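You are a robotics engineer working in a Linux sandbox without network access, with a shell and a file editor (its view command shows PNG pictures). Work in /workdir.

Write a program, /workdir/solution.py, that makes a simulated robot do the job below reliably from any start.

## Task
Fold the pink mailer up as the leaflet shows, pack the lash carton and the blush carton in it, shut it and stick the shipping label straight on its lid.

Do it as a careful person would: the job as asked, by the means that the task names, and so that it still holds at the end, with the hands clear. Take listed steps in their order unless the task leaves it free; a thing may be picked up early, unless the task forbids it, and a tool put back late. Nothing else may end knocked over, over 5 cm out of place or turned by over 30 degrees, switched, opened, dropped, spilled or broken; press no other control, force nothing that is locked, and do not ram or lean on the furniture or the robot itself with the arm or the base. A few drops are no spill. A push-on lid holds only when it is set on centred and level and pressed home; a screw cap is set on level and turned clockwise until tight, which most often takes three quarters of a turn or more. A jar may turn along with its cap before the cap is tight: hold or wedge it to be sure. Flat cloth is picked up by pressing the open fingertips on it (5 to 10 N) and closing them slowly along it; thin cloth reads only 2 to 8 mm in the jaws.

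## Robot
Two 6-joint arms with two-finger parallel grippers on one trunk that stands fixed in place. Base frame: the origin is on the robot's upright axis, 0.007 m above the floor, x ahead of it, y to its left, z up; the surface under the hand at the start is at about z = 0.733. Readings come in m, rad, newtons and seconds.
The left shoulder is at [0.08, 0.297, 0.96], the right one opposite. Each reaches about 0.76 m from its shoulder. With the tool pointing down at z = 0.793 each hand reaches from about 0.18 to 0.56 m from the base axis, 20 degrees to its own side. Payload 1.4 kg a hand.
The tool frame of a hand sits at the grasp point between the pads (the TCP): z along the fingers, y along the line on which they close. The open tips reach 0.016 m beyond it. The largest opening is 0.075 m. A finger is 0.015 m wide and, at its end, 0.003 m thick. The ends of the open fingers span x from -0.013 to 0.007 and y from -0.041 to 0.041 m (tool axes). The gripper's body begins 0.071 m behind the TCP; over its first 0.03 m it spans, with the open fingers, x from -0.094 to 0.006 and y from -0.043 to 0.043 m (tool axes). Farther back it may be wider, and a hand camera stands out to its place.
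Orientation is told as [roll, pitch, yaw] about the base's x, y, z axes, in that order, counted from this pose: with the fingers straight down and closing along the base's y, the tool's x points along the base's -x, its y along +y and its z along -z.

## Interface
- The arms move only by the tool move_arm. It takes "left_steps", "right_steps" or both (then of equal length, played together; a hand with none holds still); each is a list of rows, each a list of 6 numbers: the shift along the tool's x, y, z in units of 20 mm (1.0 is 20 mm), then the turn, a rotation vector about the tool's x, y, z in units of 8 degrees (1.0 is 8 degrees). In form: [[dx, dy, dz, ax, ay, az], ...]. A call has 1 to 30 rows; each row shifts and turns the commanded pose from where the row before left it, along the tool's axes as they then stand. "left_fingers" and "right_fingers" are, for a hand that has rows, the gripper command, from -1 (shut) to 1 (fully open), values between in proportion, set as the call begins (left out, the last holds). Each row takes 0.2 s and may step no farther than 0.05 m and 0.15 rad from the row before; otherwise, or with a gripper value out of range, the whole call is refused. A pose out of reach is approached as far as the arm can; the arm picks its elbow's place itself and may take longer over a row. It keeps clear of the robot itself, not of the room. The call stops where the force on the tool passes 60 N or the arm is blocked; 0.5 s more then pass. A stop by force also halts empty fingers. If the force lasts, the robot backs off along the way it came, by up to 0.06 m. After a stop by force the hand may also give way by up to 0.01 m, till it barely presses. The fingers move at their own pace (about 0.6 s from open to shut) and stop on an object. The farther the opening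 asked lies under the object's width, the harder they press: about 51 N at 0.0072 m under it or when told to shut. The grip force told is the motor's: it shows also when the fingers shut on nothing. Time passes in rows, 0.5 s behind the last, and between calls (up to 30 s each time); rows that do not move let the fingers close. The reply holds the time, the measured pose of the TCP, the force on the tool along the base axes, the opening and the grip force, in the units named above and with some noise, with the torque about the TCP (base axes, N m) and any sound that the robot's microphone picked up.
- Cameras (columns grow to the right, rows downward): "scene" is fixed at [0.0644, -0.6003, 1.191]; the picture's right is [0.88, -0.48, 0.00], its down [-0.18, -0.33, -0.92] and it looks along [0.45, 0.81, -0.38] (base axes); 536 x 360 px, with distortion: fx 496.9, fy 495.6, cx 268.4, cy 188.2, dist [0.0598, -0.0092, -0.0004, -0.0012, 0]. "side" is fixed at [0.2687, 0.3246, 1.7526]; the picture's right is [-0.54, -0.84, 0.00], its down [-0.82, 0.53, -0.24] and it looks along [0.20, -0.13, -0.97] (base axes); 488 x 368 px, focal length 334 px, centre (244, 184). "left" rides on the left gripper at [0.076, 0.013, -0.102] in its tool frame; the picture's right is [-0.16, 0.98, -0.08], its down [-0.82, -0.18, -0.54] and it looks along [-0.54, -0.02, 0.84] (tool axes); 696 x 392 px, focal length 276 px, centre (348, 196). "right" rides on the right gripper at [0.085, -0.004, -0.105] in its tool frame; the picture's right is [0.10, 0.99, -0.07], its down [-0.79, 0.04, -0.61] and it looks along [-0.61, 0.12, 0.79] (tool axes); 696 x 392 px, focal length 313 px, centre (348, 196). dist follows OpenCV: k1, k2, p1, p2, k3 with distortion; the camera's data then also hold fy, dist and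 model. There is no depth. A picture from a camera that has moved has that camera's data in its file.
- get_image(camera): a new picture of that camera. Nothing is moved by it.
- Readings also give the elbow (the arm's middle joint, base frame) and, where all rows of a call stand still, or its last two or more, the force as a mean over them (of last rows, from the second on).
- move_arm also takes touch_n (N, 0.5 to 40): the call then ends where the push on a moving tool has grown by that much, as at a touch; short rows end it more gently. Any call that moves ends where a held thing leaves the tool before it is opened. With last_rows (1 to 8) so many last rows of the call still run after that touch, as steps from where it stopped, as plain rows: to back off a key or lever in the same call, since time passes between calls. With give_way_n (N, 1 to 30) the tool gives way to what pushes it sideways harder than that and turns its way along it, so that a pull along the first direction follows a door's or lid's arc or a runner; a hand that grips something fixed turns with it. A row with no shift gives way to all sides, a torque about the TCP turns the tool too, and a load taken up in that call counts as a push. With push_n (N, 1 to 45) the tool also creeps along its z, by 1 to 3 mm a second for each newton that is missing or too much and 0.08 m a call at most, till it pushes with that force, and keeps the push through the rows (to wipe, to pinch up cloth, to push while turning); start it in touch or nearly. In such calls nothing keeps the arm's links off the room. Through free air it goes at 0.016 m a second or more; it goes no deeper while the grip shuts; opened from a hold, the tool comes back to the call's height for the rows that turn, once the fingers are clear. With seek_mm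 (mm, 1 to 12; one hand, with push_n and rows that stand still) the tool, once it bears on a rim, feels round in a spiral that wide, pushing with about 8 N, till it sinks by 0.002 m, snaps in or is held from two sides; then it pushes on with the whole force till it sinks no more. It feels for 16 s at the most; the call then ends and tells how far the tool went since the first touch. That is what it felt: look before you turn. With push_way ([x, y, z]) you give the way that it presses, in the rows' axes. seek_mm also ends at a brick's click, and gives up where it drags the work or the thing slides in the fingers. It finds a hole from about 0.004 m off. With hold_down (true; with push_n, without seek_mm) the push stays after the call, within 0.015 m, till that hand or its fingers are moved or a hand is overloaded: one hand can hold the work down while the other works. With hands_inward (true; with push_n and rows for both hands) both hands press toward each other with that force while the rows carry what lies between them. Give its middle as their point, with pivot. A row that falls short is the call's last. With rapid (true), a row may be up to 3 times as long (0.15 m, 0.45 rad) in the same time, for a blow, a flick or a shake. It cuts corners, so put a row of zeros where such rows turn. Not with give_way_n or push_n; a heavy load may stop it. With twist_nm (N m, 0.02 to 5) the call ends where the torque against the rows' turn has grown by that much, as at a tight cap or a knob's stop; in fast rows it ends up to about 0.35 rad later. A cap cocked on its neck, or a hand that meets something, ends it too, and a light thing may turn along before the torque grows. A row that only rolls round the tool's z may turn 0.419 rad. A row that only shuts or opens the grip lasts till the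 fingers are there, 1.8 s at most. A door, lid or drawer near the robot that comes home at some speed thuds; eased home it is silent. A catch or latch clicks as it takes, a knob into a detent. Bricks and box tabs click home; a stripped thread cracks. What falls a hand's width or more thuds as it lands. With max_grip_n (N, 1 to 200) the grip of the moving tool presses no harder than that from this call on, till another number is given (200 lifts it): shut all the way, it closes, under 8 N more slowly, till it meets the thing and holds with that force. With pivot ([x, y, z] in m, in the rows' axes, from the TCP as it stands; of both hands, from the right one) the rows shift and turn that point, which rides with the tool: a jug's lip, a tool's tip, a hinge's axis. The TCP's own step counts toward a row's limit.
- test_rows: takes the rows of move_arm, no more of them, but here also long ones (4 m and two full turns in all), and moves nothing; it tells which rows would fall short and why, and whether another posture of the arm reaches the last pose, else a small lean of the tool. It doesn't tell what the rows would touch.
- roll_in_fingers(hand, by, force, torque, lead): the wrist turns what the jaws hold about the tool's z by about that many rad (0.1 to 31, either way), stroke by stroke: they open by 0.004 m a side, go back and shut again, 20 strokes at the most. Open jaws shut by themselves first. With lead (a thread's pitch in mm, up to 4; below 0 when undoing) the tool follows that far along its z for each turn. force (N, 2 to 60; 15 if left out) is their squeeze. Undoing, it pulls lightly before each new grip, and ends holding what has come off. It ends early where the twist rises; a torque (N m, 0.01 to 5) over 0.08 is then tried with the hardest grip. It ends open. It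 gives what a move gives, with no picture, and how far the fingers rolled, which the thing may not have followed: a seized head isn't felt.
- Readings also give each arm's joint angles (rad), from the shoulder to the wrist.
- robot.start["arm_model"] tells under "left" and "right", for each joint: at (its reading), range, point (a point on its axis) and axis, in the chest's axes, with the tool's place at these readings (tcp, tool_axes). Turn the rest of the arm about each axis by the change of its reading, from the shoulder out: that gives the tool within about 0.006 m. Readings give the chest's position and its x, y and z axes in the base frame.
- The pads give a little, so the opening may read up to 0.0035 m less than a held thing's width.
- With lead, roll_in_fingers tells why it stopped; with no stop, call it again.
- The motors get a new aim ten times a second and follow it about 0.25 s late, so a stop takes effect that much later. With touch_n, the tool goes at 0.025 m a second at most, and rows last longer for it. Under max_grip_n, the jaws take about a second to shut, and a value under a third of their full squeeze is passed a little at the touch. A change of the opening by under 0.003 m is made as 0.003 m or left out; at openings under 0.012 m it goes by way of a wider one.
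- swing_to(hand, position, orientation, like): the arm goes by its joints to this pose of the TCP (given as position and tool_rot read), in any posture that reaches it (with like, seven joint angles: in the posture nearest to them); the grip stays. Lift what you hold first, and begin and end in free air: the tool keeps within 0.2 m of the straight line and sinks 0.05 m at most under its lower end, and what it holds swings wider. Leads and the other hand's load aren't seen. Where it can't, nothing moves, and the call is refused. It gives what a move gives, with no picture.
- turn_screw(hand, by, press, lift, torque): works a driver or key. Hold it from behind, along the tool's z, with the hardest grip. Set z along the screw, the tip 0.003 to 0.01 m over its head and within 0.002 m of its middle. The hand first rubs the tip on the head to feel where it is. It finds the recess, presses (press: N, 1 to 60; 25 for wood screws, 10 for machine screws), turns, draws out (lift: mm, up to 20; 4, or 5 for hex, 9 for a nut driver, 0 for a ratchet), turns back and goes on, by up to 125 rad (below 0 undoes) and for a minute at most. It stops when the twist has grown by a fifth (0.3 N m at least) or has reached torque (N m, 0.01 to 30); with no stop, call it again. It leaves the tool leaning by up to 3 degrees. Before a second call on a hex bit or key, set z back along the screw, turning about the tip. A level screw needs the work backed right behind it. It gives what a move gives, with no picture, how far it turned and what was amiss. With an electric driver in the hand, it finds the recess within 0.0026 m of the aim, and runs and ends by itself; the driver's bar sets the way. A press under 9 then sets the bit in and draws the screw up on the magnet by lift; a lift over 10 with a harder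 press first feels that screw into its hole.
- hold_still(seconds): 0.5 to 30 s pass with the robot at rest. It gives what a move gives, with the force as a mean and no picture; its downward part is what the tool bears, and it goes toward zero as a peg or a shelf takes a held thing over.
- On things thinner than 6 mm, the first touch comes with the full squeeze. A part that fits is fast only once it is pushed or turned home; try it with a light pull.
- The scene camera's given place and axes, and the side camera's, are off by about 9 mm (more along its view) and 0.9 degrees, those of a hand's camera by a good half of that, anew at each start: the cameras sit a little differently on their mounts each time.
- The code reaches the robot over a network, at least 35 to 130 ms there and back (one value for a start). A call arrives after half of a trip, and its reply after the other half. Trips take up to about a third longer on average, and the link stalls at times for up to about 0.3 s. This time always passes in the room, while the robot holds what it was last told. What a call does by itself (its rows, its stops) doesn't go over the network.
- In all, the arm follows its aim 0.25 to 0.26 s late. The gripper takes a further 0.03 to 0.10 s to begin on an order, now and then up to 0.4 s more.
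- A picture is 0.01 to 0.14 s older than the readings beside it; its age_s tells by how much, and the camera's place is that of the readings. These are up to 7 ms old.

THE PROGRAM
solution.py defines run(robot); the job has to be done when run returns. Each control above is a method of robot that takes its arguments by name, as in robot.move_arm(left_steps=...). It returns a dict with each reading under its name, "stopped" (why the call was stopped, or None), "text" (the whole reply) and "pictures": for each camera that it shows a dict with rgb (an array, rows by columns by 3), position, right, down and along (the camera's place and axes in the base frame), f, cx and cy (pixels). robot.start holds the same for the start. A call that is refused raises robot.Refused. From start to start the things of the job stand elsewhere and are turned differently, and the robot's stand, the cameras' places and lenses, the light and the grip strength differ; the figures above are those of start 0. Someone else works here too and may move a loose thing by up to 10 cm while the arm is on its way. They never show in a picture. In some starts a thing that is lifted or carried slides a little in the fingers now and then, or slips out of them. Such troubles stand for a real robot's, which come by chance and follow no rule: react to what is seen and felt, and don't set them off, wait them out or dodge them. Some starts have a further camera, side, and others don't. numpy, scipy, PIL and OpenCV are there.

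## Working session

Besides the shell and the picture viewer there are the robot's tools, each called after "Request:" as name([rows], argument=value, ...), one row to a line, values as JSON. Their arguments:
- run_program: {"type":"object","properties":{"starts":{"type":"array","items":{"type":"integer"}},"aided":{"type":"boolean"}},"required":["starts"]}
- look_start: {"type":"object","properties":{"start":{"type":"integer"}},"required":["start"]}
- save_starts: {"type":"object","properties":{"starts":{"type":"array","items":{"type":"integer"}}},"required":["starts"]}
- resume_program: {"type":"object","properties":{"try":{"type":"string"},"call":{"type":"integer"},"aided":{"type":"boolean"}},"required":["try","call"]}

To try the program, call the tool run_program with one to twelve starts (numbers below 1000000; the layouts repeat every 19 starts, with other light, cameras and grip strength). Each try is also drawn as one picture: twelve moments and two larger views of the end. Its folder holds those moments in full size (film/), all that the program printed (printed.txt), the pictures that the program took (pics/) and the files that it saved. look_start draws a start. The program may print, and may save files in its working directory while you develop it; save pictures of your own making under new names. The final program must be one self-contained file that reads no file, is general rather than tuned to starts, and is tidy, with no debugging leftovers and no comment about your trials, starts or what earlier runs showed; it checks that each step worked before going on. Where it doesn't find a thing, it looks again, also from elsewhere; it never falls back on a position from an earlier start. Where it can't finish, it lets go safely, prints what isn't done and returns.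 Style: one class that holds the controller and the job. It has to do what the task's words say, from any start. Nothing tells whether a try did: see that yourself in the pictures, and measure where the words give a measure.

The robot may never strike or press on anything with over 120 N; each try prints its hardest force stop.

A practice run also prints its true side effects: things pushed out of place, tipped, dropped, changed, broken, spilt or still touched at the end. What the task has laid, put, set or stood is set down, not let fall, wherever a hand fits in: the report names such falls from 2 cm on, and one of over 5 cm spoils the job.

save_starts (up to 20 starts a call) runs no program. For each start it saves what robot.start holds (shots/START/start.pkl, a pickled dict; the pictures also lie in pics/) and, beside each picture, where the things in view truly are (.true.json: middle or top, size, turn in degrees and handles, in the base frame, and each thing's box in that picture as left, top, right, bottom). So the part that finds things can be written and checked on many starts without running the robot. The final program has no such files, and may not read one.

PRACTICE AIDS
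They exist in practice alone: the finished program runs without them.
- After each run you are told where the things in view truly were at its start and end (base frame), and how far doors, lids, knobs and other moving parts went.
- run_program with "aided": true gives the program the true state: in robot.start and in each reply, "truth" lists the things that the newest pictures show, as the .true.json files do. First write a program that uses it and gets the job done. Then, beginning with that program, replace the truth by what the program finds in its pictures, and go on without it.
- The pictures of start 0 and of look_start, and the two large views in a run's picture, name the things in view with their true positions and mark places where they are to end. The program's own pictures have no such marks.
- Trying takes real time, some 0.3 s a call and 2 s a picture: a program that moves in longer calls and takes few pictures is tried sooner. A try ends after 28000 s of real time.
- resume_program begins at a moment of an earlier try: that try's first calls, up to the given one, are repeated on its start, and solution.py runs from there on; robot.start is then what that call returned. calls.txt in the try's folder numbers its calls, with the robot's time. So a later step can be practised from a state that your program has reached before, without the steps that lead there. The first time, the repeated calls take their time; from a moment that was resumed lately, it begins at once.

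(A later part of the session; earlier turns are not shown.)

```bash
cd /workdir && sed -i 's/keys = ((52, 5, -110), (52, 7, -105), (45, 32, -160), (45, 35, -180))/keys = ((56, 5, -110), (56, 5, -105), (60, 30, -65), (68, 44, -55))/; s/169 + up/178 + up/; s/point(a, 5.5) for a in (15, 40, 60)/point(a, 5) for a in (15, 40, 60)/' src/f_lid.py; ./m.sh ridges n=9 k=2 x=438 y=6 yaw=-90 | ./g.sh
```

```text
[3 15.5] hold l[-50 -58 38] F[-1 0 13] w2.6 box[ 1 -1 0] 0 | 
[4 19.0] at r[127 73 120] F[2 5 1] w0.0 box[ 1 -1 0] 0 | R.slider>tuck:2
[5 20.3] 60 r[109 16 112] F[ 5 8 -1] w0.0 box[ 2 -3 2] -1 tilt2 l=4 rlw=62 | R.fing>right_wing:1 
[6 21.6] 90 r[ 90 17 116] F[ 5 5 -2] w0.0 box[ 2 -2 1] -0 tilt1 rlw=94 | 
[7 23.1] 150 r[ 62 55 122] F[ 3 -3 2] w0.0 box[ 1 -1 0] 1 l=-13 rlw=145 | 
[8 28.1] held r[ 62 56 122] F[ 2 -4 1] w0.0 box[ 1 -1 0] 1 l=-12 rlw=149 | 
[9 30.2] off r[141 22 120] F[-2 -5 0] w0.0 box[ 2 -2 0] 0 rlw=90 | 
[15 39.1] hold r[ 27 -55 70] F[ 2 -2 23] w0.0 box[-56 3 0] -8 rlw=90 | R.fin>right_wing:2 
[16 42.4] at l[-129 73 117] F[-5 10 1] w0.0 box[-46 15 0] -17 rlw=90 | L.fing>left_wing:1 L.fin>left_wing:1
[17 43.7] 60 l[-92 8 119] F[-3 6 0] w0.0 box[-46 19 0] -19 rlw=90 | L.fin>left_wing:4 
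[18 45.0] 90 l[-74 9 127] F[-3 5 -0] w0.0 box[-46 19 0] -19 rlw=90 | 
[19 46.5] 150 l[-63 67 132] F[-2 1 2] w0.0 box[-47 19 3] -19 tilt3 rlw=90 | 
[20 51.5] held l[-60 64 128] F[-0 -0 0] w0.0 box[-45 19 8] -20 tilt8 rlw=89 | R.slider>right_wing:1
[21 53.6] off l[-141 22 120] F[ 4 -5 -0] w0.0 box[-45 20 0] -20 rlw=89 | R.slider>right_wing:1 
took 3 s
```

```bash
cd /workdir && python3 - <<'E'
s=open('src/f_lid.py').read()
s=s.replace('''    def hold_front_wall(self, hand):''','''    def aside(self, hand):
        """A path point beside the tray from which the hand can go in clear of the open lid."""
        return self.near(hand, (-180, -50, 120), slant(40, 0), (-1, -0.4, 0))

    def hold_front_wall(self, hand):''')
s=s.replace("[point(70), point()]","[self.aside(hand), point(70), point()]")
s=s.replace("[point(0, 0, -50, 85), point(0, 0, 18, 75), point(0, 0, 16)]","[self.aside(hand), point(0, 0, 18, 85), point(0, 0, 16)]")
s=s.replace("point(80, 0, 12), point(80, 0, 50)]","point(80, 0, 12), point(80, 0, 50), self.aside(hand)]")
open('src/f_lid.py','w').write(s)
E
./m.sh ridges n=9 k=4 x=438 y=6 yaw=-90 | ./g.sh
```

```text
[3 16.7] hold l[-50 -58 38] F[-1 0 14] w2.5 box[ 0 -1 0] 0 | 
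[4 20.2] at r[127 72 118] F[2 7 0] w0.0 box[ 1 -1 0] 0 | 
[5 21.5] 60 r[108 16 112] F[ 5 8 -1] w0.0 box[ 2 -2 2] -1 tilt2 l=4 rlw=63 | R.fing>right_wing:1 L.j5>tuck:0
[6 22.8] 90 r[ 90 17 116] F[ 5 5 -2] w0.0 box[ 2 -2 1] -0 tilt1 rlw=94 | 
[7 24.3] 150 r[ 62 55 122] F[ 3 -3 2] w0.0 box[ 1 -1 0] 1 l=-13 rlw=145 | 
[8 29.3] held r[ 61 56 122] F[ 2 -4 1] w0.0 box[ 1 -1 0] 1 l=-12 rlw=149 | 
[9 33.4] off r[180 -50 117] F[ 1 4 -0] w0.0 box[ 2 -1 0] 0 rlw=91 | 
[15 40.9] hold r[ 50 -58 38] F[ 1 0 13] w2.6 box[-1 -0 0] -0 rlw=90 | 
[16 44.2] at l[-127 73 117] F[-4 9 1] w0.0 box[-1 -0 0] -0 rlw=90 | 
[17 45.5] 60 l[-109 17 111] F[-7 8 -1] w0.0 box[-2 -3 2] 1 tilt2 llw=61 l=5 rlw=89 | L.fing>left_wing:1 R.slider>right_wing:1
[18 46.8] 90 l[-88 16 117] F[-6 5 -1] w0.0 box[-2 -2 1] 1 tilt1 llw=97 rlw=89 | 
[19 48.3] 150 l[-61 54 121] F[-4 -3 2] w0.0 box[-1 -1 0] -1 llw=146 l=-12 rlw=89 | 
[20 53.3] held l[-60 55 121] F[-2 -4 0] w0.0 box[-1 -1 0] -1 llw=150 l=-12 rlw=89 | 
[21 57.4] off l[-180 -51 117] F[-3 5 1] w0.0 box[-2 -1 0] -0 llw=91 rlw=89 | 
[23 59.7] at l[-53 58 200] F[ -3 -12 -6] w36.0  llw=90 rlw=88 | 
[25 64.1] 90 l[-54 36 177] F[-2 -0 5] w2.3  llw=90 rlw=88 tf=86 BENT{'l': 4} | L.fing>tuck:47
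[26 66.0] 45 l[-54 34 193] F[-1 -4 -1] w2.3  llw=90 rlw=88 tf=44 | 
[27 67.3] off l[-74 1 227] F[3 3 0] w36.0  llw=90 rlw=88 tf=44 | 
[30 70.9] over l[ -2 52 216] F[-6 -5 -4] w0.0  llw=90 rlw=88 tf=42 | 
[31 72.6] 13 l[ -1 -5 171] F[2 2 8] w0.0 box[ 0 -1 0] 0 llw=89 l=21 rlw=88 tf=65 | 
[32 74.1] 44 l[ -2 -56 127] F[2 3 3] w0.0 box[-0 -0 1] 0 tilt1 llw=89 l=52 rlw=88 tf=54 | 
[33 76.4] behind r[ 0 61 40] F[-2 13 1] w0.0 box[-0 -1 0] -0 llw=89 l=52 rlw=88 tf=54 BENT{'r': 2} | R.fin>back:1
[34 77.3] 46 l[ -3 -57 112] F[-0 -3 6] w0.0 r[ 1 61 39] F[-1 9 0] w0.0 box[-0 0 0] -1 llw=89 l=58 rlw=88 tf=67 | R.fing>back:4
[35 78.2] 48 l[ -7 -52 97] F[-1 -5 6] w0.0 r[ 4 66 39] F[ 0 8 -0] w0.0 box[-1 7 0] -5 llw=89 l=64 rlw=88 tf=75 | R.fing>back:7 R.tip>ba
[36 79.1] 52 l[-11 -48 81] F[-1 -7 6] w0.0 r[ 7 71 39] F[ 1 7 -1] w0.0 box[-1 12 0] -8 llw=89 l=73 rlw=89 tf=77 | R.fing>back:5 L.tip>t
[37 80.0] 62 l[-10 -49 68] F[-1 -6 5] w0.0 r[ 8 71 39] F[ 1 8 -1] w0.0 box[-0 12 0] -8 llw=89 l=79 rlw=89 tf=77 | R.fing>back:2 L.tip>t
[38 80.9] 69 l[-11 -51 60] F[-1 -6 6] w0.0 r[ 8 71 39] F[ 1 7 -0] w0.0 box[-0 12 0] -8 llw=89 l=83 rlw=89 tf=72 | 
[39 83.0] free l[ 2 -46 115] F[-3 -5 2] w0.0 box[-1 5 0] -4 llw=89 l=62 rlw=89 tf=47 | R.fing>back:2
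[40 84.5] shut l[ 1 -55 65] F[-2 -4 14] w0.0 box[-2 8 0] -6 llw=89 l=87 rlw=89 tf=47 | R.fing>back:2 
[41 91.5] held l[ 2 -59 59] F[-1 -4 10] w0.0 box[-2 9 0] -6 llw=88 l=87 rlw=88 tf=51 | 
[42 93.0] off l[ -2 -52 133] F[-1 1 -2] w0.0 box[-4 19 0] -6 llw=88 l=52 rlw=88 tf=45 BENT{'r': 5} | 
took 8 s
```

```bash
cd /workdir && python3 - <<'E'
s=open('src/f_lid.py').read()
s=s.replace('''        self.move(**{hand: [point(70, -3), point(45, 0)]}); status(self, 45, hand)
        self.move(fingers={hand: 36}, **{hand: [point(45, 0, back) for back in (0, 0, 55)]}); status(self, "off", hand)''',
'''        self.move(**{hand: [point(80, 5, press=3)]})
        self.leave_front_wall(OTHER[hand]); status(self, "free", hand)
        self.move(speed=80, **{hand: [point(88 - lid, lid, press=3.5) for lid in (15, 25, 35, 44)]}); status(self, 44, hand); snap(self, "l")
        self.note(self.robot.hold_still(seconds=2))
        self.move(**{hand: [point(45, 22)]}); status(self, 22, hand)
        self.move(fingers={hand: 36}, **{hand: [point(45, 22, back) for back in (0, 0, 45)]}); status(self, "off", hand)''')
s=s.replace("def point(angle, lid, back=0):","def point(angle, lid, back=0, press=0):")
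s=s.replace('''along, (-1, 0, 0), on=folded({"back": 90, "lid": lid, "tuck": angle})["tuck"])''','''along, (-1, 0, 0), (0, 0, -press), on=folded({"back": 90, "lid": lid, "tuck": angle})["tuck"], at=(-20, -25, 100))''')
s=s.replace("        self.let_go(hand, (0, 0, 75), 30)\n","        self.let_go(hand, (0, 0, 60), 30)\n        self.move(speed=200, **{hand: [self.aside(hand)]})\n")
s=s.replace("(0, 267, -gap)","(0, 273, -gap)")
s=s.replace('''[point(lid, tuck), point(5, 70, (130, 95)), point(13, 85, (280, 170))]}); status(self, 13, hand)''','''[point(lid, tuck), point(30, 58, (160, 70))]}); status(self, 30, hand)''')
s=s.replace("[point(25, 76, (290, 130)), point(44, 68, (290, 105))]","[point(42, 62, (230, 90))]")
s=s.replace("[point(lid, tuck, gap=25)], other","[self.shifted(hand, (0, 0, 20)), point(lid, tuck, gap=25)], other")
open('src/f_lid.py','w').write(s)
s=open('dev/e10.py').read()
s=s.replace("(j.fold_tuck('left'),j.leave_front_wall('right'))","j.fold_tuck('left')")
open('dev/e10.py','w').write(s)
E
./m.sh lwing n=9 k=4 x=438 y=6 yaw=-90 | ./g.sh
```

```text
[1 59.7] at l[-53 58 200] F[ -3 -12 -6] w36.0  llw=90 rlw=88 | 
[3 64.1] 90 l[-54 36 176] F[-2 -0 5] w2.4  llw=90 rlw=88 tf=86 BENT{'l': 4} | L.fing>tuck:28
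[6 67.8] free l[-52 17 177] F[-0 0 3] w2.4 box[1 1 0] 0 llw=90 l=6 rlw=88 tf=76 BENT{'l': 3} | R.fin>right_inner:7
[7 69.9] 44 l[-50 -46 155] F[-1 2 7] w2.4 box[ 1 -2 0] 2 llw=90 l=38 rlw=88 tf=37 BENT{'l': 13} | 
[9 73.0] 22 l[-52 -14 174] F[ 2 -1 -4] w2.3 box[2 0 0] -0 llw=89 l=24 rlw=88 tf=42 BENT{'l': 4} | 
[10 74.3] off l[-74 -48 191] F[ 0 5 -3] w36.0 box[ 1 -2 0] 1 llw=89 l=17 rlw=88 tf=42 | 
[12 77.2] over l[ 2 -4 210] F[-2 -5 -3] w0.0  llw=89 l=17 rlw=87 tf=42 | 
[13 78.7] 30 l[ -0 -43 159] F[1 5 3] w0.0  llw=89 l=35 rlw=87 tf=51 | 
[14 79.6] 44 l[ -1 -61 133] F[2 4 2] w0.0 box[ 0 -0 1] 0 tilt1 llw=89 l=47 rlw=88 tf=56 | 
[15 81.9] behind r[ 1 60 40] F[-3 9 0] w0.0 box[ 0 -2 0] -0 llw=89 l=47 rlw=88 tf=56 | 
[16 83.0] 46 l[ -1 -61 111] F[-1 -2 6] w0.0 r[ 0 60 39] F[-1 6 -0] w0.0  llw=89 l=53 rlw=88 tf=77 | R.fing>back:3
[17 83.9] 48 l[ -4 -55 96] F[-1 -4 7] w0.0 r[ 2 62 39] F[-1 6 -0] w0.0 box[-1 3 0] -3 llw=89 l=57 rlw=88 tf=91 | R.fing>back:5 
[18 84.8] 52 l[ -6 -46 84] F[-1 -4 7] w0.0 r[ 3 63 39] F[-0 6 -0] w0.0 box[-1 5 0] -4 llw=89 l=62 rlw=88 tf=109 | R.fing>back:6 R.tip>b
[19 85.7] 62 l[ -6 -47 70] F[-1 -3 6] w0.0 r[ 3 64 39] F[ 0 6 -0] w0.0 box[-2 5 0] -5 llw=89 l=69 rlw=88 tf=110 | R.fing>back:3 L.tip>t
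[20 86.6] 69 l[ -6 -47 65] F[-2 -4 8] w0.0 r[ 3 64 39] F[ 0 5 -0] w0.0 box[-1 5 0] -5 llw=89 l=72 rlw=88 tf=109 | R.fing>back:3 L.tip>t
[21 88.7] free l[ 1 -43 112] F[-1 -4 0] w0.0 box[-1 -4 0] -4 llw=88 l=71 rlw=88 tf=102 | R.fing>back:3 
[22 90.2] shut l[ -2 -49 64] F[-2 -2 13] w0.0 box[-5 -7 0] -4 llw=89 l=93 rlw=88 tf=86 | 
[23 97.2] held l[ -1 -47 64] F[-1 -2 10] w0.0 box[-5 -6 0] -5 llw=88 l=93 rlw=88 tf=86 | 
[24 98.7] off l[ -2 -52 133] F[-1 1 -2] w0.0 box[-5 -6 0] -5 llw=88 l=92 rlw=88 tf=87 | 
took 4 s
```

```bash
cd /workdir && ./b.sh 5
```

```text
(no output)
```

Request:
resume_program(try="072_start9", call=147, aided=true)

```text
start 9: the program ran to its end; ended at 265 s after 13 calls; force stops 0; side effects: order box front is still touched; picture: runs/073_start9/film.png
truly, at the start (base frame, m): pink mailer middle [0.439, 0.037, 0.74], turned -90.0 degrees; lash carton middle [0.579, 0.375, 0.748], turned 176.0 degrees; pink mailer inside top [0.443, 0.037, 0.742], turned -90.0 degrees; blush carton middle [0.628, 0.262, 0.748], turned -131.0 degrees; shipping label middle [0.562, -0.211, 0.814], turned -124.0 degrees; pink mailer right front ear middle [0.353, -0.083, 0.74], turned to -0.0 degrees (shut 90.0, open 0.0); pink mailer right outer wall middle [0.44, -0.093, 0.74], turned to -0.0 degrees (shut 90.0, open 0.0); pink mailer right wall top middle [0.44, -0.128, 0.74], turned to 0.0 degrees (shut 90.0, open 0.0); pink mailer right inner wall middle [0.44, -0.162, 0.74], turned to 0.0 degrees (shut 90.0, open 0.0); pink mailer front wall middle [0.352, 0.037, 0.74], turned to 0.0 degrees (shut 90.0, open 0.0); pink mailer right back ear middle [0.526, -0.083, 0.74], turned to 0.0 degrees (shut 90.0, open 0.0);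 pink mailer back wall middle [0.528, 0.037, 0.74], turned to -0.0 degrees (shut 90.0, open 0.0); pink mailer left front ear middle [0.353, 0.157, 0.74], turned to -0.0 degrees (shut 90.0, open 0.0); label feeder middle [0.596, -0.234, 0.776], turned -124.0 degrees; pink mailer left outer wall middle [0.439, 0.167, 0.74], turned to -0.0 degrees (shut 90.0, open 0.0); pink mailer right lid wing middle [0.614, -0.073, 0.74], turned to 0.0 degrees (shut 90.0, open 0.0)
truly, at the end (base frame, m): pink mailer middle [0.439, 0.005, 0.741], turned -90.0 degrees; lash carton middle [0.579, 0.375, 0.748], turned 176.0 degrees; pink mailer inside top [0.443, 0.005, 0.742], turned -90.0 degrees; blush carton middle [0.628, 0.262, 0.748], turned -131.0 degrees; shipping label middle [0.562, -0.211, 0.814], turned -124.0 degrees; pink mailer left front ear middle [0.407, 0.1, 0.771], turned to 89.5 degrees (shut 90.0, open 0.0); pink mailer right wall top middle [0.439, -0.09, 0.804], turned to 80.0 degrees (shut 90.0, open 0.0); pink mailer front wall middle [0.382, 0.005, 0.772], turned to 89.7 degrees (shut 90.0, open 0.0); pink mailer left inner wall middle [0.439, 0.096, 0.774], turned to 97.9 degrees (shut 90.0, open 0.0); pink mailer left wall top middle [0.439, 0.1, 0.804], turned to 81.3 degrees (shut 90.0, open 0.0); pink mailer right lid wing middle [0.499, -0.105, 0.859], turned to -1.4 degrees (shut 90.0, open 0.0); pink mailer right inner wall middle [0.439, -0.087, 0.774], turned to 99.2 degrees (shut 90.0, open 0.0); pink mailer right outer wall middle [0.439, -0.094, 0.772], turned to 89.6 degrees (shut 90.0, open 0.0); pink mailer right front ear middle [0.408, -0.09, 0.771], turned to 89.5 degrees (shut 90.0, open 0.0); pink mailer left back ear middle [0.471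, 0.1, 0.771], turned to 89.5 degrees (shut 90.0, open 0.0); pink mailer lid middle [0.498, 0.005, 0.858], turned to -1.0 degrees (shut 90.0, open 0.0)
truly, parts that move: pink mailer right front ear turns from 90 (shut) to 0 (open) degrees: -0 at the start, -0 to 90.1 on the way, 89.5 at the end; pink mailer right outer wall turns from 90 (shut) to 0 (open) degrees: -0 at the start, -0 to 90.4 on the way, 89.6 at the end; pink mailer right wall top turns from 90 (shut) to 0 (open) degrees: 0 at the start, 0 to 98.5 on the way, 80 at the end; pink mailer right inner wall turns from 90 (shut) to 0 (open) degrees: 0 at the start, 0 to 110.5 on the way, 99.2 at the end; pink mailer front wall turns from 90 (shut) to 0 (open) degrees: 0 at the start, 0 to 89.7 on the way, 89.7 at the end; pink mailer right back ear turns from 90 (shut) to 0 (open) degrees: 0 at the start, 0 to 90 on the way, 89.5 at the end; pink mailer back wall turns from 90 (shut) to 0 (open) degrees: -0 at the start, -0 to 89.3 on the way, 88.1 at the end; pink mailer left front ear turns from 90 (shut) to 0 (open) degrees: -0 at the start, -9.1 to 153.1 on the way, 89.5 at the end
```

```bash
cd /workdir && ./last.sh | ./g.sh
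```

```text
## runs/073_start9
resumed /workdir/runs/072_start9/state_147_tray.pkl
   ! 152 255.6 ['heard: click, click']
[152 255.6] 6 l[-94 -10 68] F[-0 -1 8] w29.5 r[ 94 -11 68] F[ 1 -1 6] w30.9 box[0 0 0] -0 liw=98 lwt=81 riw=99 rwt=80
[153 256.8] 15 l[-93 -9 69] F[-0 -1 18] w29.4 r[ 93 -10 68] F[ 0 0 17] w30.9 box[0 0 0] -0 liw=98 lwt=81 riw=99 rwt=80
[154 258.0] 25 l[-95 -11 65] F[-2 -4 26] w29.4 r[ 94 -11 67] F[ 1 -1 26] w30.9 box[0 0 0] -0 liw=98 lwt=81 riw=99 rwt=80
[155 260.0] off box[1 1 0] -0 liw=98 lwt=81 riw=99 rwt=80
== state 156 ridges
[159 265.4] hold l[-49 -57 41] F[-2 -1 17] w2.5 box[0 0 1] -0 fw=90 liw=98 lwt=81 riw=99 rwt=80
point:847 <fold_wing:849 <<lambda>:1012 <experiment:1027 KeyError('lid')
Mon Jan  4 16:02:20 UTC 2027
```

```bash
cd /workdir && python3 - <<'E'
s=open('src/e_fold.py').read()
s=s.replace("self.near(hand, (-93, -8, z), slant(24, 0), (-1, 0, 0), (0, 0, -press))","self.near(hand, (-90, -8, z), (0, 0.45, -1), (-1, 0, 0), (0, 0, -press))")
s=s.replace("self.move(fingers={hand: 30 for hand in hands}, **{hand: [self.near(hand, (-150, -25, 115), slant(24, 0), (-1, 0, 0)), point(hand, 90)","self.move(fingers={hand: 0 for hand in hands}, **{hand: [self.aside(hand), point(hand, 90)")
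s=s.replace("[point(hand, 68), point(hand, 100)]","[point(hand, 68), point(hand, 100), self.aside(hand)]")
open('src/e_fold.py','w').write(s)
s=open('dev/e10.py').read()
s=s.replace("j.angles=true_angles(j.robot.T)","j.angles={'lid':0,'tuck':0,**true_angles(j.robot.T),**getattr(j,'angles',{}),**true_angles(j.robot.fresh)}")
open('dev/e10.py','w').write(s)
s=open('src/f_lid.py').read()
s=s.replace("""for back in (0, 0, 45)]}); status(self, "off", hand)""","""for back in (0, 0, 45)]}); status(self, "off", hand)
        self.angles.update(lid=18, tuck=45)""")
open('src/f_lid.py','w').write(s)
E
./m.sh n=9 tray=1 k=1 x=438 y=6 yaw=-90 | ./g.sh
```

```text
   ! 4 6.2 ['heard: click, click']
[8 9.2] 6 l[-128 -6 44] F[-26 6 1] w0.0 r[121 -10 42] F[25 1 1] w0.0  | GHOST:77 L.j5>R.j5:108 R.fing>right_top:1
[9 10.3] 15 l[-126 -10 38] F[-25 7 9] w0.0 r[123 -13 39] F[25 1 9] w0.0 box[-2 -0 0] -0 | GHOST:73 R.fing>right_top:9 L.j5>R.j5:21 L.fing>left_top:7
[10 11.4] 25 l[-127 -11 38] F[-24 8 19] w0.0 r[125 -14 38] F[24 2 19] w0.0 box[-2 -1 0] -0 | GHOST:80 L.fing>left_top:15 R.fing>right_top:18 L.j5>R.
[11 15.1] off box[-2 -1 0] -0 | GHOST:80 L.fing>left_outer:1 L.fing>left_top:15 R.fing>right_top:18 L.j5>R.j5:23
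took 1 s
```

```bash
cd /workdir && python3 - <<'E'
s=open('src/e_fold.py').read()
s=s[:s.index("    def press_ridges")]+'''    def press_ridge(self, hand):
        """Presses the tabs of a rolled side home."""
        point = lambda z, press=0: self.near(hand, (-89, -8, z), (0.08, 0.45, -1), (-1, 0, 0), (0, 0, -press))
        self.move(fingers={hand: 0}, speed=200, **{hand: [self.aside(hand), point(90), point(74)]})
        for press in (6, 15, 25):
            self.move(**{hand: [point(66, press)] * 2}); status(self, press, hand)
        self.move(speed=200, **{hand: [point(68), point(100), self.aside(hand)]}); status(self, "off")
'''
open('src/e_fold.py','w').write(s)
s=open('dev/e10.py').read()
s=s.replace("j.press_ridges(*SIDE)","[j.press_ridge(h) for h in SIDE]")
open('dev/e10.py','w').write(s)
E
./m.sh n=9 tray=1 k=1 x=438 y=6 yaw=-90 | ./g.sh; ./b.sh 5
```

```text
   ! 4 6.0 ['heard: click, click']
[5 6.9] 6 l[-91 -10 67] F[-0 0 8] w0.0  | 
[6 8.0] 15 l[-92 -10 67] F[-0 -1 17] w0.0  | 
[7 9.1] 25 l[-94 -10 66] F[-0 -0 26] w0.0 box[0 0 3] -0 tilt2 | 
[8 12.4] off  | 
[10 16.8] 6 r[ 91 -10 67] F[0 0 8] w0.0  | 
[11 17.9] 15 r[ 91 -10 67] F[ 0 -0 17] w0.0  | 
[12 19.0] 25 r[94 -9 66] F[-0 -0 26] w0.0 box[0 0 3] 0 tilt2 | 
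[13 22.3] off box[-0 1 0] -0 | 
took 1 s
```

Request:
resume_program(try="072_start9", call=147, aided=true)

```text
start 9: the program ran to its end; ended at 365 s after 60 calls; force stops 0; side effects: none; picture: runs/074_start9/film.png
truly, at the start (base frame, m): pink mailer middle [0.439, 0.037, 0.74], turned -90.0 degrees; lash carton middle [0.579, 0.375, 0.748], turned 176.0 degrees; pink mailer inside top [0.443, 0.037, 0.742], turned -90.0 degrees; blush carton middle [0.628, 0.262, 0.748], turned -131.0 degrees; shipping label middle [0.562, -0.211, 0.814], turned -124.0 degrees; pink mailer right front ear middle [0.353, -0.083, 0.74], turned to -0.0 degrees (shut 90.0, open 0.0); pink mailer right outer wall middle [0.44, -0.093, 0.74], turned to -0.0 degrees (shut 90.0, open 0.0); pink mailer right wall top middle [0.44, -0.128, 0.74], turned to 0.0 degrees (shut 90.0, open 0.0); pink mailer right inner wall middle [0.44, -0.162, 0.74], turned to 0.0 degrees (shut 90.0, open 0.0); pink mailer front wall middle [0.352, 0.037, 0.74], turned to 0.0 degrees (shut 90.0, open 0.0); pink mailer right back ear middle [0.526, -0.083, 0.74], turned to 0.0 degrees (shut 90.0, open 0.0); pink mailer back wall middle [0.528, 0.037, 0.74], turned to -0.0 degrees (shut 90.0, open 0.0); pink mailer left front ear middle [0.353, 0.157, 0.74], turned to -0.0 degrees (shut 90.0, open 0.0); label feeder middle [0.596, -0.234, 0.776], turned -124.0 degrees; pink mailer left outer wall middle [0.439, 0.167, 0.74], turned to -0.0 degrees (shut 90.0, open 0.0); pink mailer right lid wing middle [0.614, -0.073, 0.74], turned to 0.0 degrees (shut 90.0, open 0.0)
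truly, at the end (base frame, m): pink mailer middle [0.429, 0.019, 0.74], turned -98.0 degrees; lash carton middle [0.579, 0.375, 0.748], turned 176.0 degrees; pink mailer inside top [0.432, 0.019, 0.742], turned -98.0 degrees; blush carton middle [0.628, 0.262, 0.748], turned -131.0 degrees; shipping label middle [0.562, -0.211, 0.814], turned -124.0 degrees; pink mailer tuck flap middle [0.416, 0.021, 0.911], turned to 55.9 degrees (shut 90.0, open 0.0); pink mailer lid middle [0.464, 0.014, 0.855], turned to 21.2 degrees (shut 90.0, open 0.0); pink mailer back wall middle [0.484, 0.012, 0.772], turned to 90.6 degrees (shut 90.0, open 0.0); pink mailer right lid wing middle [0.43, -0.072, 0.846], turned to 81.0 degrees (shut 90.0, open 0.0); pink mailer front wall middle [0.372, 0.027, 0.772], turned to 89.8 degrees (shut 90.0, open 0.0); pink mailer left lid wing middle [0.455, 0.107, 0.846], turned to 81.3 degrees (shut 90.0, open 0.0); pink mailer right wall top middle [0.415, -0.075, 0.804], turned to 89.3 degrees (shut 90.0, open 0.0); pink mailer left wall top middle [0.442, 0.114, 0.804], turned to 87.0 degrees (shut 90.0, open 0.0); pink mailer right back ear middle [0.446, -0.079, 0.77], turned to 89.5 degrees (shut 90.0, open 0.0); pink mailer right inner wall middle [0.416, -0.071, 0.773], turned to 90.1 degrees (shut 90.0, open 0.0); pink mailer right outer wall middle [0.415, -0.078, 0.772], turned to 89.6 degrees (shut 90.0, open 0.0)
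truly, parts that move: pink mailer right front ear turns from 90 (shut) to 0 (open) degrees: -0 at the start, -0 to -0 on the way, -0 at the end; pink mailer right outer wall turns from 90 (shut) to 0 (open) degrees: -0 at the start, -0 to 90.4 on the way, 89.6 at the end; pink mailer right wall top turns from 90 (shut) to 0 (open) degrees: 0 at the start, 0 to 89.4 on the way, 89.3 at the end; pink mailer right inner wall turns from 90 (shut) to 0 (open) degrees: 0 at the start, 0 to 99.3 on the way, 90.1 at the end; pink mailer front wall turns from 90 (shut) to 0 (open) degrees: 0 at the start, 0 to 91.2 on the way, 89.8 at the end; pink mailer right back ear turns from 90 (shut) to 0 (open) degrees: 0 at the start, 0 to 90 on the way, 89.5 at the end; pink mailer back wall turns from 90 (shut) to 0 (open) degrees: -0 at the start, -0 to 91.2 on the way, 90.6 at the end; pink mailer left front ear turns from 90 (shut) to 0 (open) degrees: -0 at the start, -0 to -0 on the way, -0 at the end
```

```bash
cd /workdir && ./last.sh | ./g.sh
```

```text
## runs/074_start9
resumed /workdir/runs/072_start9/state_147_tray.pkl
   ! 149 253.6 ['heard: click, click']
[149 253.6] 6 l[-89 -9 70] F[-0 -2 7] w0.0 box[1 1 0] -1 liw=95 lwt=84 rwt=80
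[150 254.8] 15 l[-88 -8 71] F[-2 -6 18] w0.0 box[1 1 0] -1 lwt=86 rwt=80
[151 256.1] 25 l[-88 -11 66] F[-2 -4 28] w0.0 box[1 1 0] -1 rwt=80
[152 259.5] off box[0 1 0] -0 fw=89 riw=99 rwt=80
[154 264.1] 6 r[ 87 -10 70] F[ 0 -1 8] w0.0 box[0 1 0] -0 riw=98 rwt=81
[155 265.3] 15 r[84 -9 70] F[ 1 -3 18] w0.0 box[0 1 0] -0 riw=94 rwt=85
[156 266.5] 25 r[ 85 -12 65] F[ 3 -5 27] w0.0 box[0 1 0] -0
[157 269.9] off box[0 2 0] -0 fw=89
== state 158 ridges
[161 274.5] hold l[-49 -56 41] F[-4 -0 16] w2.5 box[1 2 1] -0
[162 277.3] at r[128 70 117] F[1 1 0] w0.0 box[1 2 1] -0
[163 278.8] 60 r[103 12 117] F[ 3 6 -2] w0.0 box[2 1 3] -1 tilt2 fw=91 l=4 rlw=72
[164 280.2] 90 r[ 80 8 123] F[ 1 -0 -0] w0.0 box[2 2 1] -1 tilt1 fw=90 rlw=102
[165 281.8] 150 r[ 69 65 126] F[ 4 -5 1] w0.0 box[1 6 0] 2 fw=89 l=-8 rlw=139
[166 287.4] held r[ 69 65 126] F[ 2 -2 1] w0.0 box[1 6 0] 2 fw=89 l=-8 rlw=139
[167 291.6] off r[180 -49 117] F[-0 -0 -0] w0.0 box[1 6 1] 1 rlw=81
== state 171 rwing
[174 301.3] hold r[ 47 -56 41] F[ 4 -3 16] w2.5 box[-0 1 1] 0 rlw=81
[175 304.5] at l[-129 71 121] F[-1 7 -1] w0.0 box[-0 1 0] 0 fw=90 rlw=81
[176 305.9] 60 l[-104 15 120] F[-2 4 -1] w0.0 box[-2 -0 2] 1 tilt2 fw=91 llw=68 rlw=81
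[177 307.3] 90 l[-81 9 126] F[-1 3 -1] w0.0 box[-2 1 1] 1 fw=90 llw=102
[178 309.1] 150 l[-70 66 129] F[-2 -2 3] w0.0 box[-1 4 0] -2 fw=89 llw=139 l=-9
[179 314.7] held l[-69 66 130] F[-1 -2 0] w0.0 box[-1 4 0] -2 fw=89 llw=139 l=-9
[180 318.9] off l[-181 -49 118] F[-1 2 -0] w0.0 box[-1 4 1] -1 llw=81 rlw=81
== state 181 lwing
[182 321.5] at l[-54 60 203] F[-2 -3 -2] w36.0 box[0 0 1] -0 llw=81 rlw=81
[184 326.4] 90 l[-56 35 178] F[-2 -1 1] w2.1 box[ 0 -1 0] 1 llw=81 rlw=81 tf=86 BENT{'l': 6}
[187 330.6] free l[-54 17 177] F[1 0 2] w2.1 box[1 5 1] 0 llw=81 l=7 rlw=81 tf=77
[188 332.8] 44 l[-55 -41 168] F[1 1 8] w2.2 box[ -2 -15 0] 3 fw=90 llw=83 l=25 rlw=81 tf=57 BENT{'l': 11}
[190 336.7] 22 l[-53 -13 181] F[-1 -1 0] w2.1 box[ 3 -12 1] -1 llw=81 l=15 rlw=81 tf=53 BENT{'l': 2}
[191 338.3] off l[-73 -49 193] F[ 2 3 -2] w36.1 box[ 0 -15 0] 1 llw=81 l=11 rlw=81 tf=43
== state 192 tuck
[193 341.4] over l[ 1 15 220] F[-4 -7 -3] w0.0 box[-0 0 0] 0 bw=91 llw=81 l=11 rlw=81 tf=43
[194 343.2] 30 l[ 1 -31 172] F[1 4 4] w0.0 box[-0 0 2] 0 tilt2 llw=82 l=24 rlw=81 tf=65
[195 344.2] 44 l[ 4 -43 158] F[-1 2 5] w0.0 box[ 1 -1 3] 0 tilt3 fw=90 llw=83 l=25 rlw=81 tf=83
[196 346.6] behind r[-1 60 40] F[-4 11 -1] w0.0 box[ 1 -1 3] 0 tilt3 bw=91 llw=83 l=25 rlw=82 tf=82
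[197 347.8] 46 l[ 1 -53 120] F[ 0 -1 4] w0.0 r[-1 60 40] F[-2 6 0] w0.0 box[ 0 -1 0] -1 llw=88 l=43 rlw=88 tf=92
[198 348.9] 48 l[ -3 -46 107] F[ 0 -2 4] w0.0 r[-1 60 40] F[ 4 -8 0] w0.0 box[-2 1 0] -3 llw=88 l=46 rlw=88 tf=107
[199 349.9] 52 l[-12 -41 82] F[-0 -0 1] w0.0 r[-7 44 38] F[-1 2 0] w0.0 box[ -5 -14 0] -4 llw=81 l=20 tf=56
[200 351.1] 62 l[-10 -39 72] F[ 1 -0 1] w0.0 r[-5 39 36] F[ 3 -9 2] w0.0 box[ -6 -21 1] -4 llw=81 l=20 tf=56
[201 352.1] 69 l[-10 -45 58] F[-1 1 3] w0.0 r[-7 36 37] F[ 4 -8 1] w0.0 box[ -6 -22 0] -4 llw=81 l=20
[202 354.4] free l[ -1 -41 115] F[-2 -2 0] w0.0 box[ -6 -21 1] -6 llw=81 l=19 rlw=81 tf=55
[203 355.9] shut l[ -6 -54 52] F[-1 0 4] w0.0 box[ -8 -10 0] -7 l=26 tf=89
[204 363.5] held l[ -6 -54 52] F[0 0 4] w0.0 box[ -8 -10 0] -7 l=26 tf=89
[205 365.1] off l[ -2 -49 135] F[-1 -0 -2] w0.0 box[-5 -3 0] -7 llw=81 l=21 rlw=81 tf=56 BENT{'r': 2}
== state 206 shut
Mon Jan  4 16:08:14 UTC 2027
```

```bash
cd /workdir && python3 - <<'E'
s=open('src/f_lid.py').read()
a,b=s.index("    def fold_wing"),s.index("    def fold_tuck")
s=s[:a]+'''    def fold_wing(self, hand):
        """Pushes a wing round with one finger and squeezes it on the lid, so that it springs back to square."""
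        def point(angle, push=0, gap=3, radius=41, width=0):
            frame = folded({"back": 90, "lid": self.angles["lid"] + push * np.cos(angle * DEG), "left wing": angle})["left wing"]
            return self.near(hand, carry(frame, (-87.2 - radius, 180, -gap)), slant(50, 0), (1, 0, 0), frame[:3, :3] @ [push / 5, 0, push], (0, width / 2, 0))
        turned = self.near(hand, (-190, 20, 130), slant(45, 0))
        self.move(fingers={hand: 0}, speed=200, **{hand: [self.aside(hand), turned, point(0, 0, 22, 85), point(0, 0, 20)]}); status(self, "at", hand)
        self.move(speed=100, **{hand: [point(a, 4) for a in (15, 40, 65, 90)]}); status(self, 90, hand); snap(self, "t")
        self.move(fingers={hand: 66}, **{hand: [point(95, 3.5, width=w) for w in (10, 38, 66)] + [point(a, 3, width=66) for a in (115, 135)]}); status(self, 135, hand); snap(self, "t f")
        self.move(fingers={hand: 0}, squeeze=200, **{hand: [point(a, 0, 2, 38, w) for a, w in ((135, 50), (145, 26), (170, 10), (170, 10))]}); status(self, 170, hand); snap(self, "t")
        self.note(self.robot.hold_still(seconds=0.5)); status(self, "held", hand)
        self.move(fingers={hand: 66}, **{hand: [point(170, 0, 2, 38, 10), point(150, 0, 2, 34, 36), point(120, 0, 2, 34, 66), point(80, 0, 40, 34, 66), turned, self.aside(hand)]}); status(self, "off", hand)

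'''+s[b:]
open('src/f_lid.py','w').write(s)
s=open('rep.py').read()
s=s.replace("'wing':100","'wing':80").replace("{2.65 if name in ('front',) or 'ear' in name or 'wing' in name else 2.443}","{2.95 if 'wing' in name or name=='tuck' else 2.65 if name in ('front',) or 'ear' in name else 2.443}")
open('rep.py','w').write(s)
E
./m.sh ridges n=9 k=2 x=438 y=6 yaw=-90 | ./g.sh
```

```text
[3 26.2] hold l[-50 -54 42] F[-1 0 14] w2.5 box[0 3 0] 0 | 
[4 31.7] at r[130 79 123] F[ 2 6 -0] w0.0 box[0 3 0] 0 | 
[5 33.2] 90 r[ 96 32 135] F[5 9 1] w0.0 box[ 4 -1 3] -2 tilt3 l=13 rlw=9 | R.fing>right_wing:2 R.fin>right_wing:1
[6 34.7] 135 r[ 77 76 141] F[ 6 -3 3] w65.9 box[ 1 -3 0] 0 l=11 rlw=16 | R.fin>right_wing:15 R.fing>right_wing:1 
[7 36.0] 170 r[ 56 56 129] F[ 2 -3 1] w0.0 box[-1 -2 0] 1 l=10 rlw=12 | R.fin>right_wing:20 R.slider>right_wing:3
[8 36.5] held r[ 56 57 129] F[ 2 -2 1] w0.0 box[-1 -2 0] 1 l=10 rlw=12 | R.slider>right_wing:3 R.fin>right_wing:1
[9 42.6] off r[181 -49 120] F[2 5 1] w66.0 box[ 3 -5 0] -1 l=3 rlw=3 | R.slider>right_wing:3 R.fin>right_wing:3 R.fing>right_wing:1 R.ti
[16 51.2] hold r[ 50 -54 42] F[ 1 0 14] w2.5 box[-0 3 0] -0 l=3 rlw=3 | 
[17 56.9] at l[-130 75 124] F[-4 9 1] w0.0 box[-0 3 0] -0 l=3 rlw=3 BENT{'l': 3} | 
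[18 58.4] 90 l[-93 26 135] F[-6 9 1] w0.0 box[-3 -1 2] 2 tilt2 llw=9 l=18 rlw=3 | L.fing>left_wing:1 L.fin>left_wing:1
[19 59.9] 135 l[-66 66 136] F[-1 -4 1] w65.9 box[-4 -4 1] 2 tilt1 llw=15 l=16 rlw=3 | L.fin>left_wing:2 L.fing>left_wi
[20 61.2] 170 l[-62 52 125] F[-4 -2 1] w0.0 box[-3 -4 0] 1 llw=14 l=13 rlw=3 | L.fin>left_wing:2 L.slider>left_wing:4
[21 61.7] held l[-62 53 125] F[-4 -1 1] w0.0 box[-3 -4 0] 1 llw=15 l=13 rlw=3 | L.slider>left_wing:4
[22 67.8] off l[-181 -49 120] F[-3 5 1] w66.0 box[-5 -5 0] 1 llw=5 l=5 | L.slider>left_wing:6 L.fin>left_wing:4 L.fing>lid:1 L.fing>left_wing:2 L.ti
took 5 s
```

```bash
cd /workdir && sed -i 's/point(0, 0, 20)\]}); status(self, "at", hand)/point(0, 0, 20)]}); status(self, "at", hand); snap(self, "t")/' src/f_lid.py && ./m.sh ridges n=9 k=1 x=438 y=6 yaw=-90 nokeep=1| head -3
```

```text
[3 26.2] hold l[-50 -54 42] F[-1 0 14] w2.5 box[0 3 0] 0 bw=90 fw=90 lbe=90 lfe=90 liw=90 low=90 lwt=90 rbe=90 rfe=90 riw=90 row=90 rwt=90 | L.pad>front:6
[4 31.7] at r[130 79 123] F[ 2 6 -0] w0.0 box[0 3 0] 0 bw=90 fw=90 lbe=90 lfe=90 liw=90 low=90 lwt=90 rbe=90 rfe=90 riw=90 row=90 rwt=90 | 
[5 33.2] 90 r[ 96 32 135] F[5 9 1] w0.0 box[ 4 -1 3] -2 tilt3 bw=91 fw=91 lbe=90 lfe=90 liw=90 low=90 lwt=90 l=13 rbe=90 rfe=90 riw=90 rlw=9 row=90 rwt=90 | R.fing>right_wing:2 R.tip>right_wing:8 R.fin>right_wing:1
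```

View /workdir/v/rep.png

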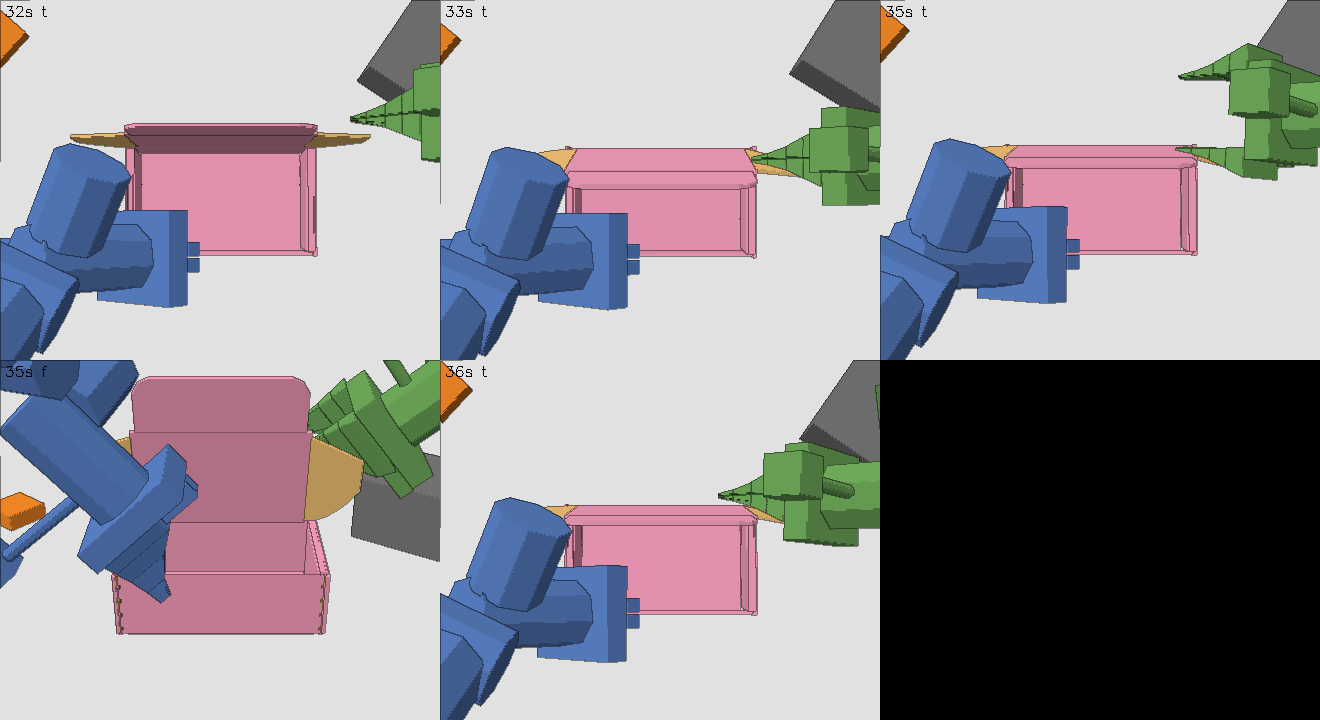

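```bash
cd /workdir && sed -i 's/self.angles\["lid"\] + push \* np.cos/self.angles["lid"] + 2.5 * push * np.cos/; s/(-87.2 - radius, 180, -gap)/(-87.2 - radius, 168 + angle \/ 12, -gap)/; s/@ \[push \/ 5, 0, push\], (0, width/@ [-push * max(0, 0.4 - angle \/ 200), 0, push], (0, width/' src/f_lid.py && ./m.sh ridges n=9 k=2 x=438 y=6 yaw=-90 | ./g.sh
```

```text
[3 26.2] hold l[-50 -54 42] F[-1 0 14] w2.5 box[0 3 0] 0 | 
[4 31.7] at r[129 78 111] F[ 2 6 -0] w0.0 box[0 3 0] 0 | R.fin>label_feeder:9
[5 33.2] 90 r[ 93 17 115] F[ 5 5 -2] w0.0 box[1 2 1] -0 tilt1 rlw=92 | R.fing>right_wing:1 
[6 34.7] 135 r[ 60 65 133] F[ 1 -6 1] w66.0 box[-1 6 0] 1 rlw=40 | R.fin>right_wing:1
[7 36.0] 170 r[ 63 56 126] F[ 5 -4 -0] w2.9 box[-0 4 1] 0 tilt1 | R.fin>right_wing:2 R.slider>right_wing:6 
[8 36.5] held r[ 63 57 126] F[ 6 -3 -0] w2.9 box[-1 4 1] 0 tilt1 | 
[9 42.6] off r[181 -49 120] F[2 5 1] w66.0 box[-1 4 0] 1 rlw=38 | R.fin>right_wing:2 R.slider>right_wing:3
[16 51.2] hold r[ 50 -54 42] F[ 1 0 13] w2.5 box[-0 3 0] -0 rlw=39 | 
[17 56.9] at l[-130 78 111] F[-4 8 0] w0.0 box[-0 3 0] -0 rlw=39 | 
[18 58.4] 90 l[-93 16 115] F[-6 6 -1] w0.0 box[-2 1 1] 1 tilt1 llw=92 rlw=39 | L.fing>left_wing:1 
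[19 59.9] 135 l[-59 64 133] F[-0 -6 1] w66.1 box[-0 5 0] -1 llw=39 rlw=39 | L.fin>left_wing:1
[20 61.2] 170 l[-62 56 128] F[-4 -3 -0] w2.8 box[-1 3 1] -0 tilt1 rlw=39 | L.fin>left_wing:3 L.slider>left_wing:7 
[21 61.7] held l[-62 56 128] F[-5 -2 -0] w2.8 box[-0 3 1] -0 tilt1 rlw=39 | 
[22 67.8] off l[-181 -49 120] F[-3 5 1] w66.0 box[-0 3 0] -0 llw=37 rlw=40 | L.slider>left_wing:4 L.fin>left_wing:2 
took 3 s
```

```bash
cd /workdir && python3 - <<'E'
s=open('src/f_lid.py').read()
s=s.replace("radius=41, width=0):","radius=41, width=66):").replace("slant(50, 0), (1, 0, 0)","slant(42, 0), (1, 0, 0)")
s=s.replace("self.move(fingers={hand: 0}, speed=200, **{hand: [self.aside(hand), turned","self.move(fingers={hand: 66}, speed=200, **{hand: [self.aside(hand), turned")
s=s.replace("""self.move(fingers={hand: 66}, **{hand: [point(95, 3.5, width=w) for w in (10, 38, 66)] + [point(a, 3, width=66) for a in (115, 135)]})""","""self.move(speed=100, **{hand: [point(a, 3) for a in (115, 135)]})""")
open('src/f_lid.py','w').write(s)
E
./m.sh ridges n=9 k=2 x=438 y=6 yaw=-90 | ./g.sh
```

```text
[3 26.2] hold l[-50 -54 42] F[-1 0 14] w2.5 box[0 3 0] 0 | 
[4 31.7] at r[129 111 112] F[1 8 0] w66.0 box[0 3 0] 0 | 
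[5 33.2] 90 r[ 91 48 117] F[ 4 6 -1] w66.0 box[1 2 1] -0 tilt1 rlw=96 | R.fing>right_wing:1 
[6 34.1] 135 r[ 68 67 124] F[ 4 -7 -1] w66.1 box[1 3 0] 0 l=-4 rlw=129 | 
[7 35.4] 170 r[ 63 54 125] F[ 6 -4 -0] w7.0 box[1 2 1] 0 rlw=170 | 
[8 35.9] held r[ 63 54 124] F[ 6 -3 0] w6.9 box[1 2 0] 0 rlw=170 | 
[9 42.0] off r[181 -49 120] F[2 5 1] w66.0 box[1 3 0] 0 rlw=98 | 
[16 50.6] hold r[ 50 -54 42] F[ 1 0 13] w2.5 box[-0 3 0] -0 rlw=97 | 
[17 56.3] at l[-129 111 112] F[-4 15 1] w66.0 box[-0 3 0] -0 rlw=97 | 
[18 57.8] 90 l[-91 49 116] F[-5 6 -1] w66.0 box[-2 1 1] 1 tilt1 llw=96 rlw=97 | L.fing>left_wing:1 
[19 58.7] 135 l[-69 65 124] F[-3 -7 -1] w66.1 box[-1 2 0] 0 llw=129 l=-4 rlw=97 | 
[20 60.0] 170 l[-63 53 125] F[-5 -4 -1] w7.0 box[-1 1 0] 0 llw=170 rlw=97 | 
[21 60.5] held l[-63 53 124] F[-5 -3 -0] w7.0 box[-1 2 0] 0 llw=170 rlw=97 | 
[22 66.6] off l[-181 -49 120] F[-3 5 1] w66.0 box[-1 2 0] -0 llw=98 rlw=96 | 
took 3 s
```

```bash
cd /workdir && sed -i 's/(0, 273, -gap)/(0, 270, -gap)/' src/f_lid.py && ./b.sh 4
```

```text
(no output)
```

Request:
resume_program(try="074_start9", call=158, aided=true)

```text
start 9: the program ran to its end; ended at 366 s after 48 calls; force stops 0; side effects: none; picture: runs/075_start9/film.png
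truly, at the start (base frame, m): pink mailer middle [0.439, 0.037, 0.74], turned -90.0 degrees; lash carton middle [0.579, 0.375, 0.748], turned 176.0 degrees; pink mailer inside top [0.443, 0.037, 0.742], turned -90.0 degrees; blush carton middle [0.628, 0.262, 0.748], turned -131.0 degrees; shipping label middle [0.562, -0.211, 0.814], turned -124.0 degrees; pink mailer right front ear middle [0.353, -0.083, 0.74], turned to -0.0 degrees (shut 90.0, open 0.0); pink mailer right outer wall middle [0.44, -0.093, 0.74], turned to -0.0 degrees (shut 90.0, open 0.0); pink mailer right wall top middle [0.44, -0.128, 0.74], turned to 0.0 degrees (shut 90.0, open 0.0); pink mailer right inner wall middle [0.44, -0.162, 0.74], turned to 0.0 degrees (shut 90.0, open 0.0); pink mailer front wall middle [0.352, 0.037, 0.74], turned to 0.0 degrees (shut 90.0, open 0.0); pink mailer right back ear middle [0.526, -0.083, 0.74], turned to 0.0 degrees (shut 90.0, open 0.0); pink mailer back wall middle [0.528, 0.037, 0.74], turned to -0.0 degrees (shut 90.0, open 0.0); pink mailer left front ear middle [0.353, 0.157, 0.74], turned to -0.0 degrees (shut 90.0, open 0.0); label feeder middle [0.596, -0.234, 0.776], turned -124.0 degrees; pink mailer left outer wall middle [0.439, 0.167, 0.74], turned to -0.0 degrees (shut 90.0, open 0.0); pink mailer right lid wing middle [0.614, -0.073, 0.74], turned to 0.0 degrees (shut 90.0, open 0.0)
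truly, at the end (base frame, m): pink mailer middle [0.468, 0.002, 0.74], turned -101.0 degrees; lash carton middle [0.579, 0.375, 0.748], turned 176.0 degrees; pink mailer inside top [0.471, 0.002, 0.742], turned -101.0 degrees; blush carton middle [0.628, 0.262, 0.748], turned -131.0 degrees; shipping label middle [0.562, -0.211, 0.814], turned -124.0 degrees; pink mailer tuck flap middle [0.408, 0.014, 0.864], turned to 43.6 degrees (shut 90.0, open 0.0); pink mailer lid middle [0.478, 0.0, 0.836], turned to 53.0 degrees (shut 90.0, open 0.0); pink mailer back wall middle [0.522, -0.008, 0.772], turned to 91.0 degrees (shut 90.0, open 0.0); pink mailer right lid wing middle [0.448, -0.08, 0.817], turned to 97.0 degrees (shut 90.0, open 0.0); pink mailer front wall middle [0.413, 0.013, 0.772], turned to 90.8 degrees (shut 90.0, open 0.0); pink mailer left lid wing middle [0.481, 0.086, 0.817], turned to 95.6 degrees (shut 90.0, open 0.0); pink mailer right wall top middle [0.449, -0.091, 0.804], turned to 90.0 degrees (shut 90.0, open 0.0); pink mailer left wall top middle [0.486, 0.096, 0.804], turned to 86.7 degrees (shut 90.0, open 0.0); pink mailer right back ear middle [0.48, -0.097, 0.77], turned to 89.5 degrees (shut 90.0, open 0.0); pink mailer right inner wall middle [0.45, -0.087, 0.773], turned to 89.3 degrees (shut 90.0, open 0.0); pink mailer right outer wall middle [0.449, -0.094, 0.772], turned to 89.6 degrees (shut 90.0, open 0.0)
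truly, parts that move: pink mailer right front ear turns from 90 (shut) to 0 (open) degrees: -0 at the start, -0 to -0 on the way, -0 at the end; pink mailer right outer wall turns from 90 (shut) to 0 (open) degrees: -0 at the start, -0 to 90.4 on the way, 89.6 at the end; pink mailer right wall top turns from 90 (shut) to 0 (open) degrees: 0 at the start, 0 to 90 on the way, 90 at the end; pink mailer right inner wall turns from 90 (shut) to 0 (open) degrees: 0 at the start, 0 to 99.3 on the way, 89.3 at the end; pink mailer front wall turns from 90 (shut) to 0 (open) degrees: 0 at the start, 0 to 91.3 on the way, 90.8 at the end; pink mailer right back ear turns from 90 (shut) to 0 (open) degrees: 0 at the start, 0 to 90 on the way, 89.5 at the end; pink mailer back wall turns from 90 (shut) to 0 (open) degrees: -0 at the start, -0 to 91.2 on the way, 91 at the end; pink mailer left front ear turns from 90 (shut) to 0 (open) degrees: -0 at the start, -0 to -0 on the way, -0 at the end
```

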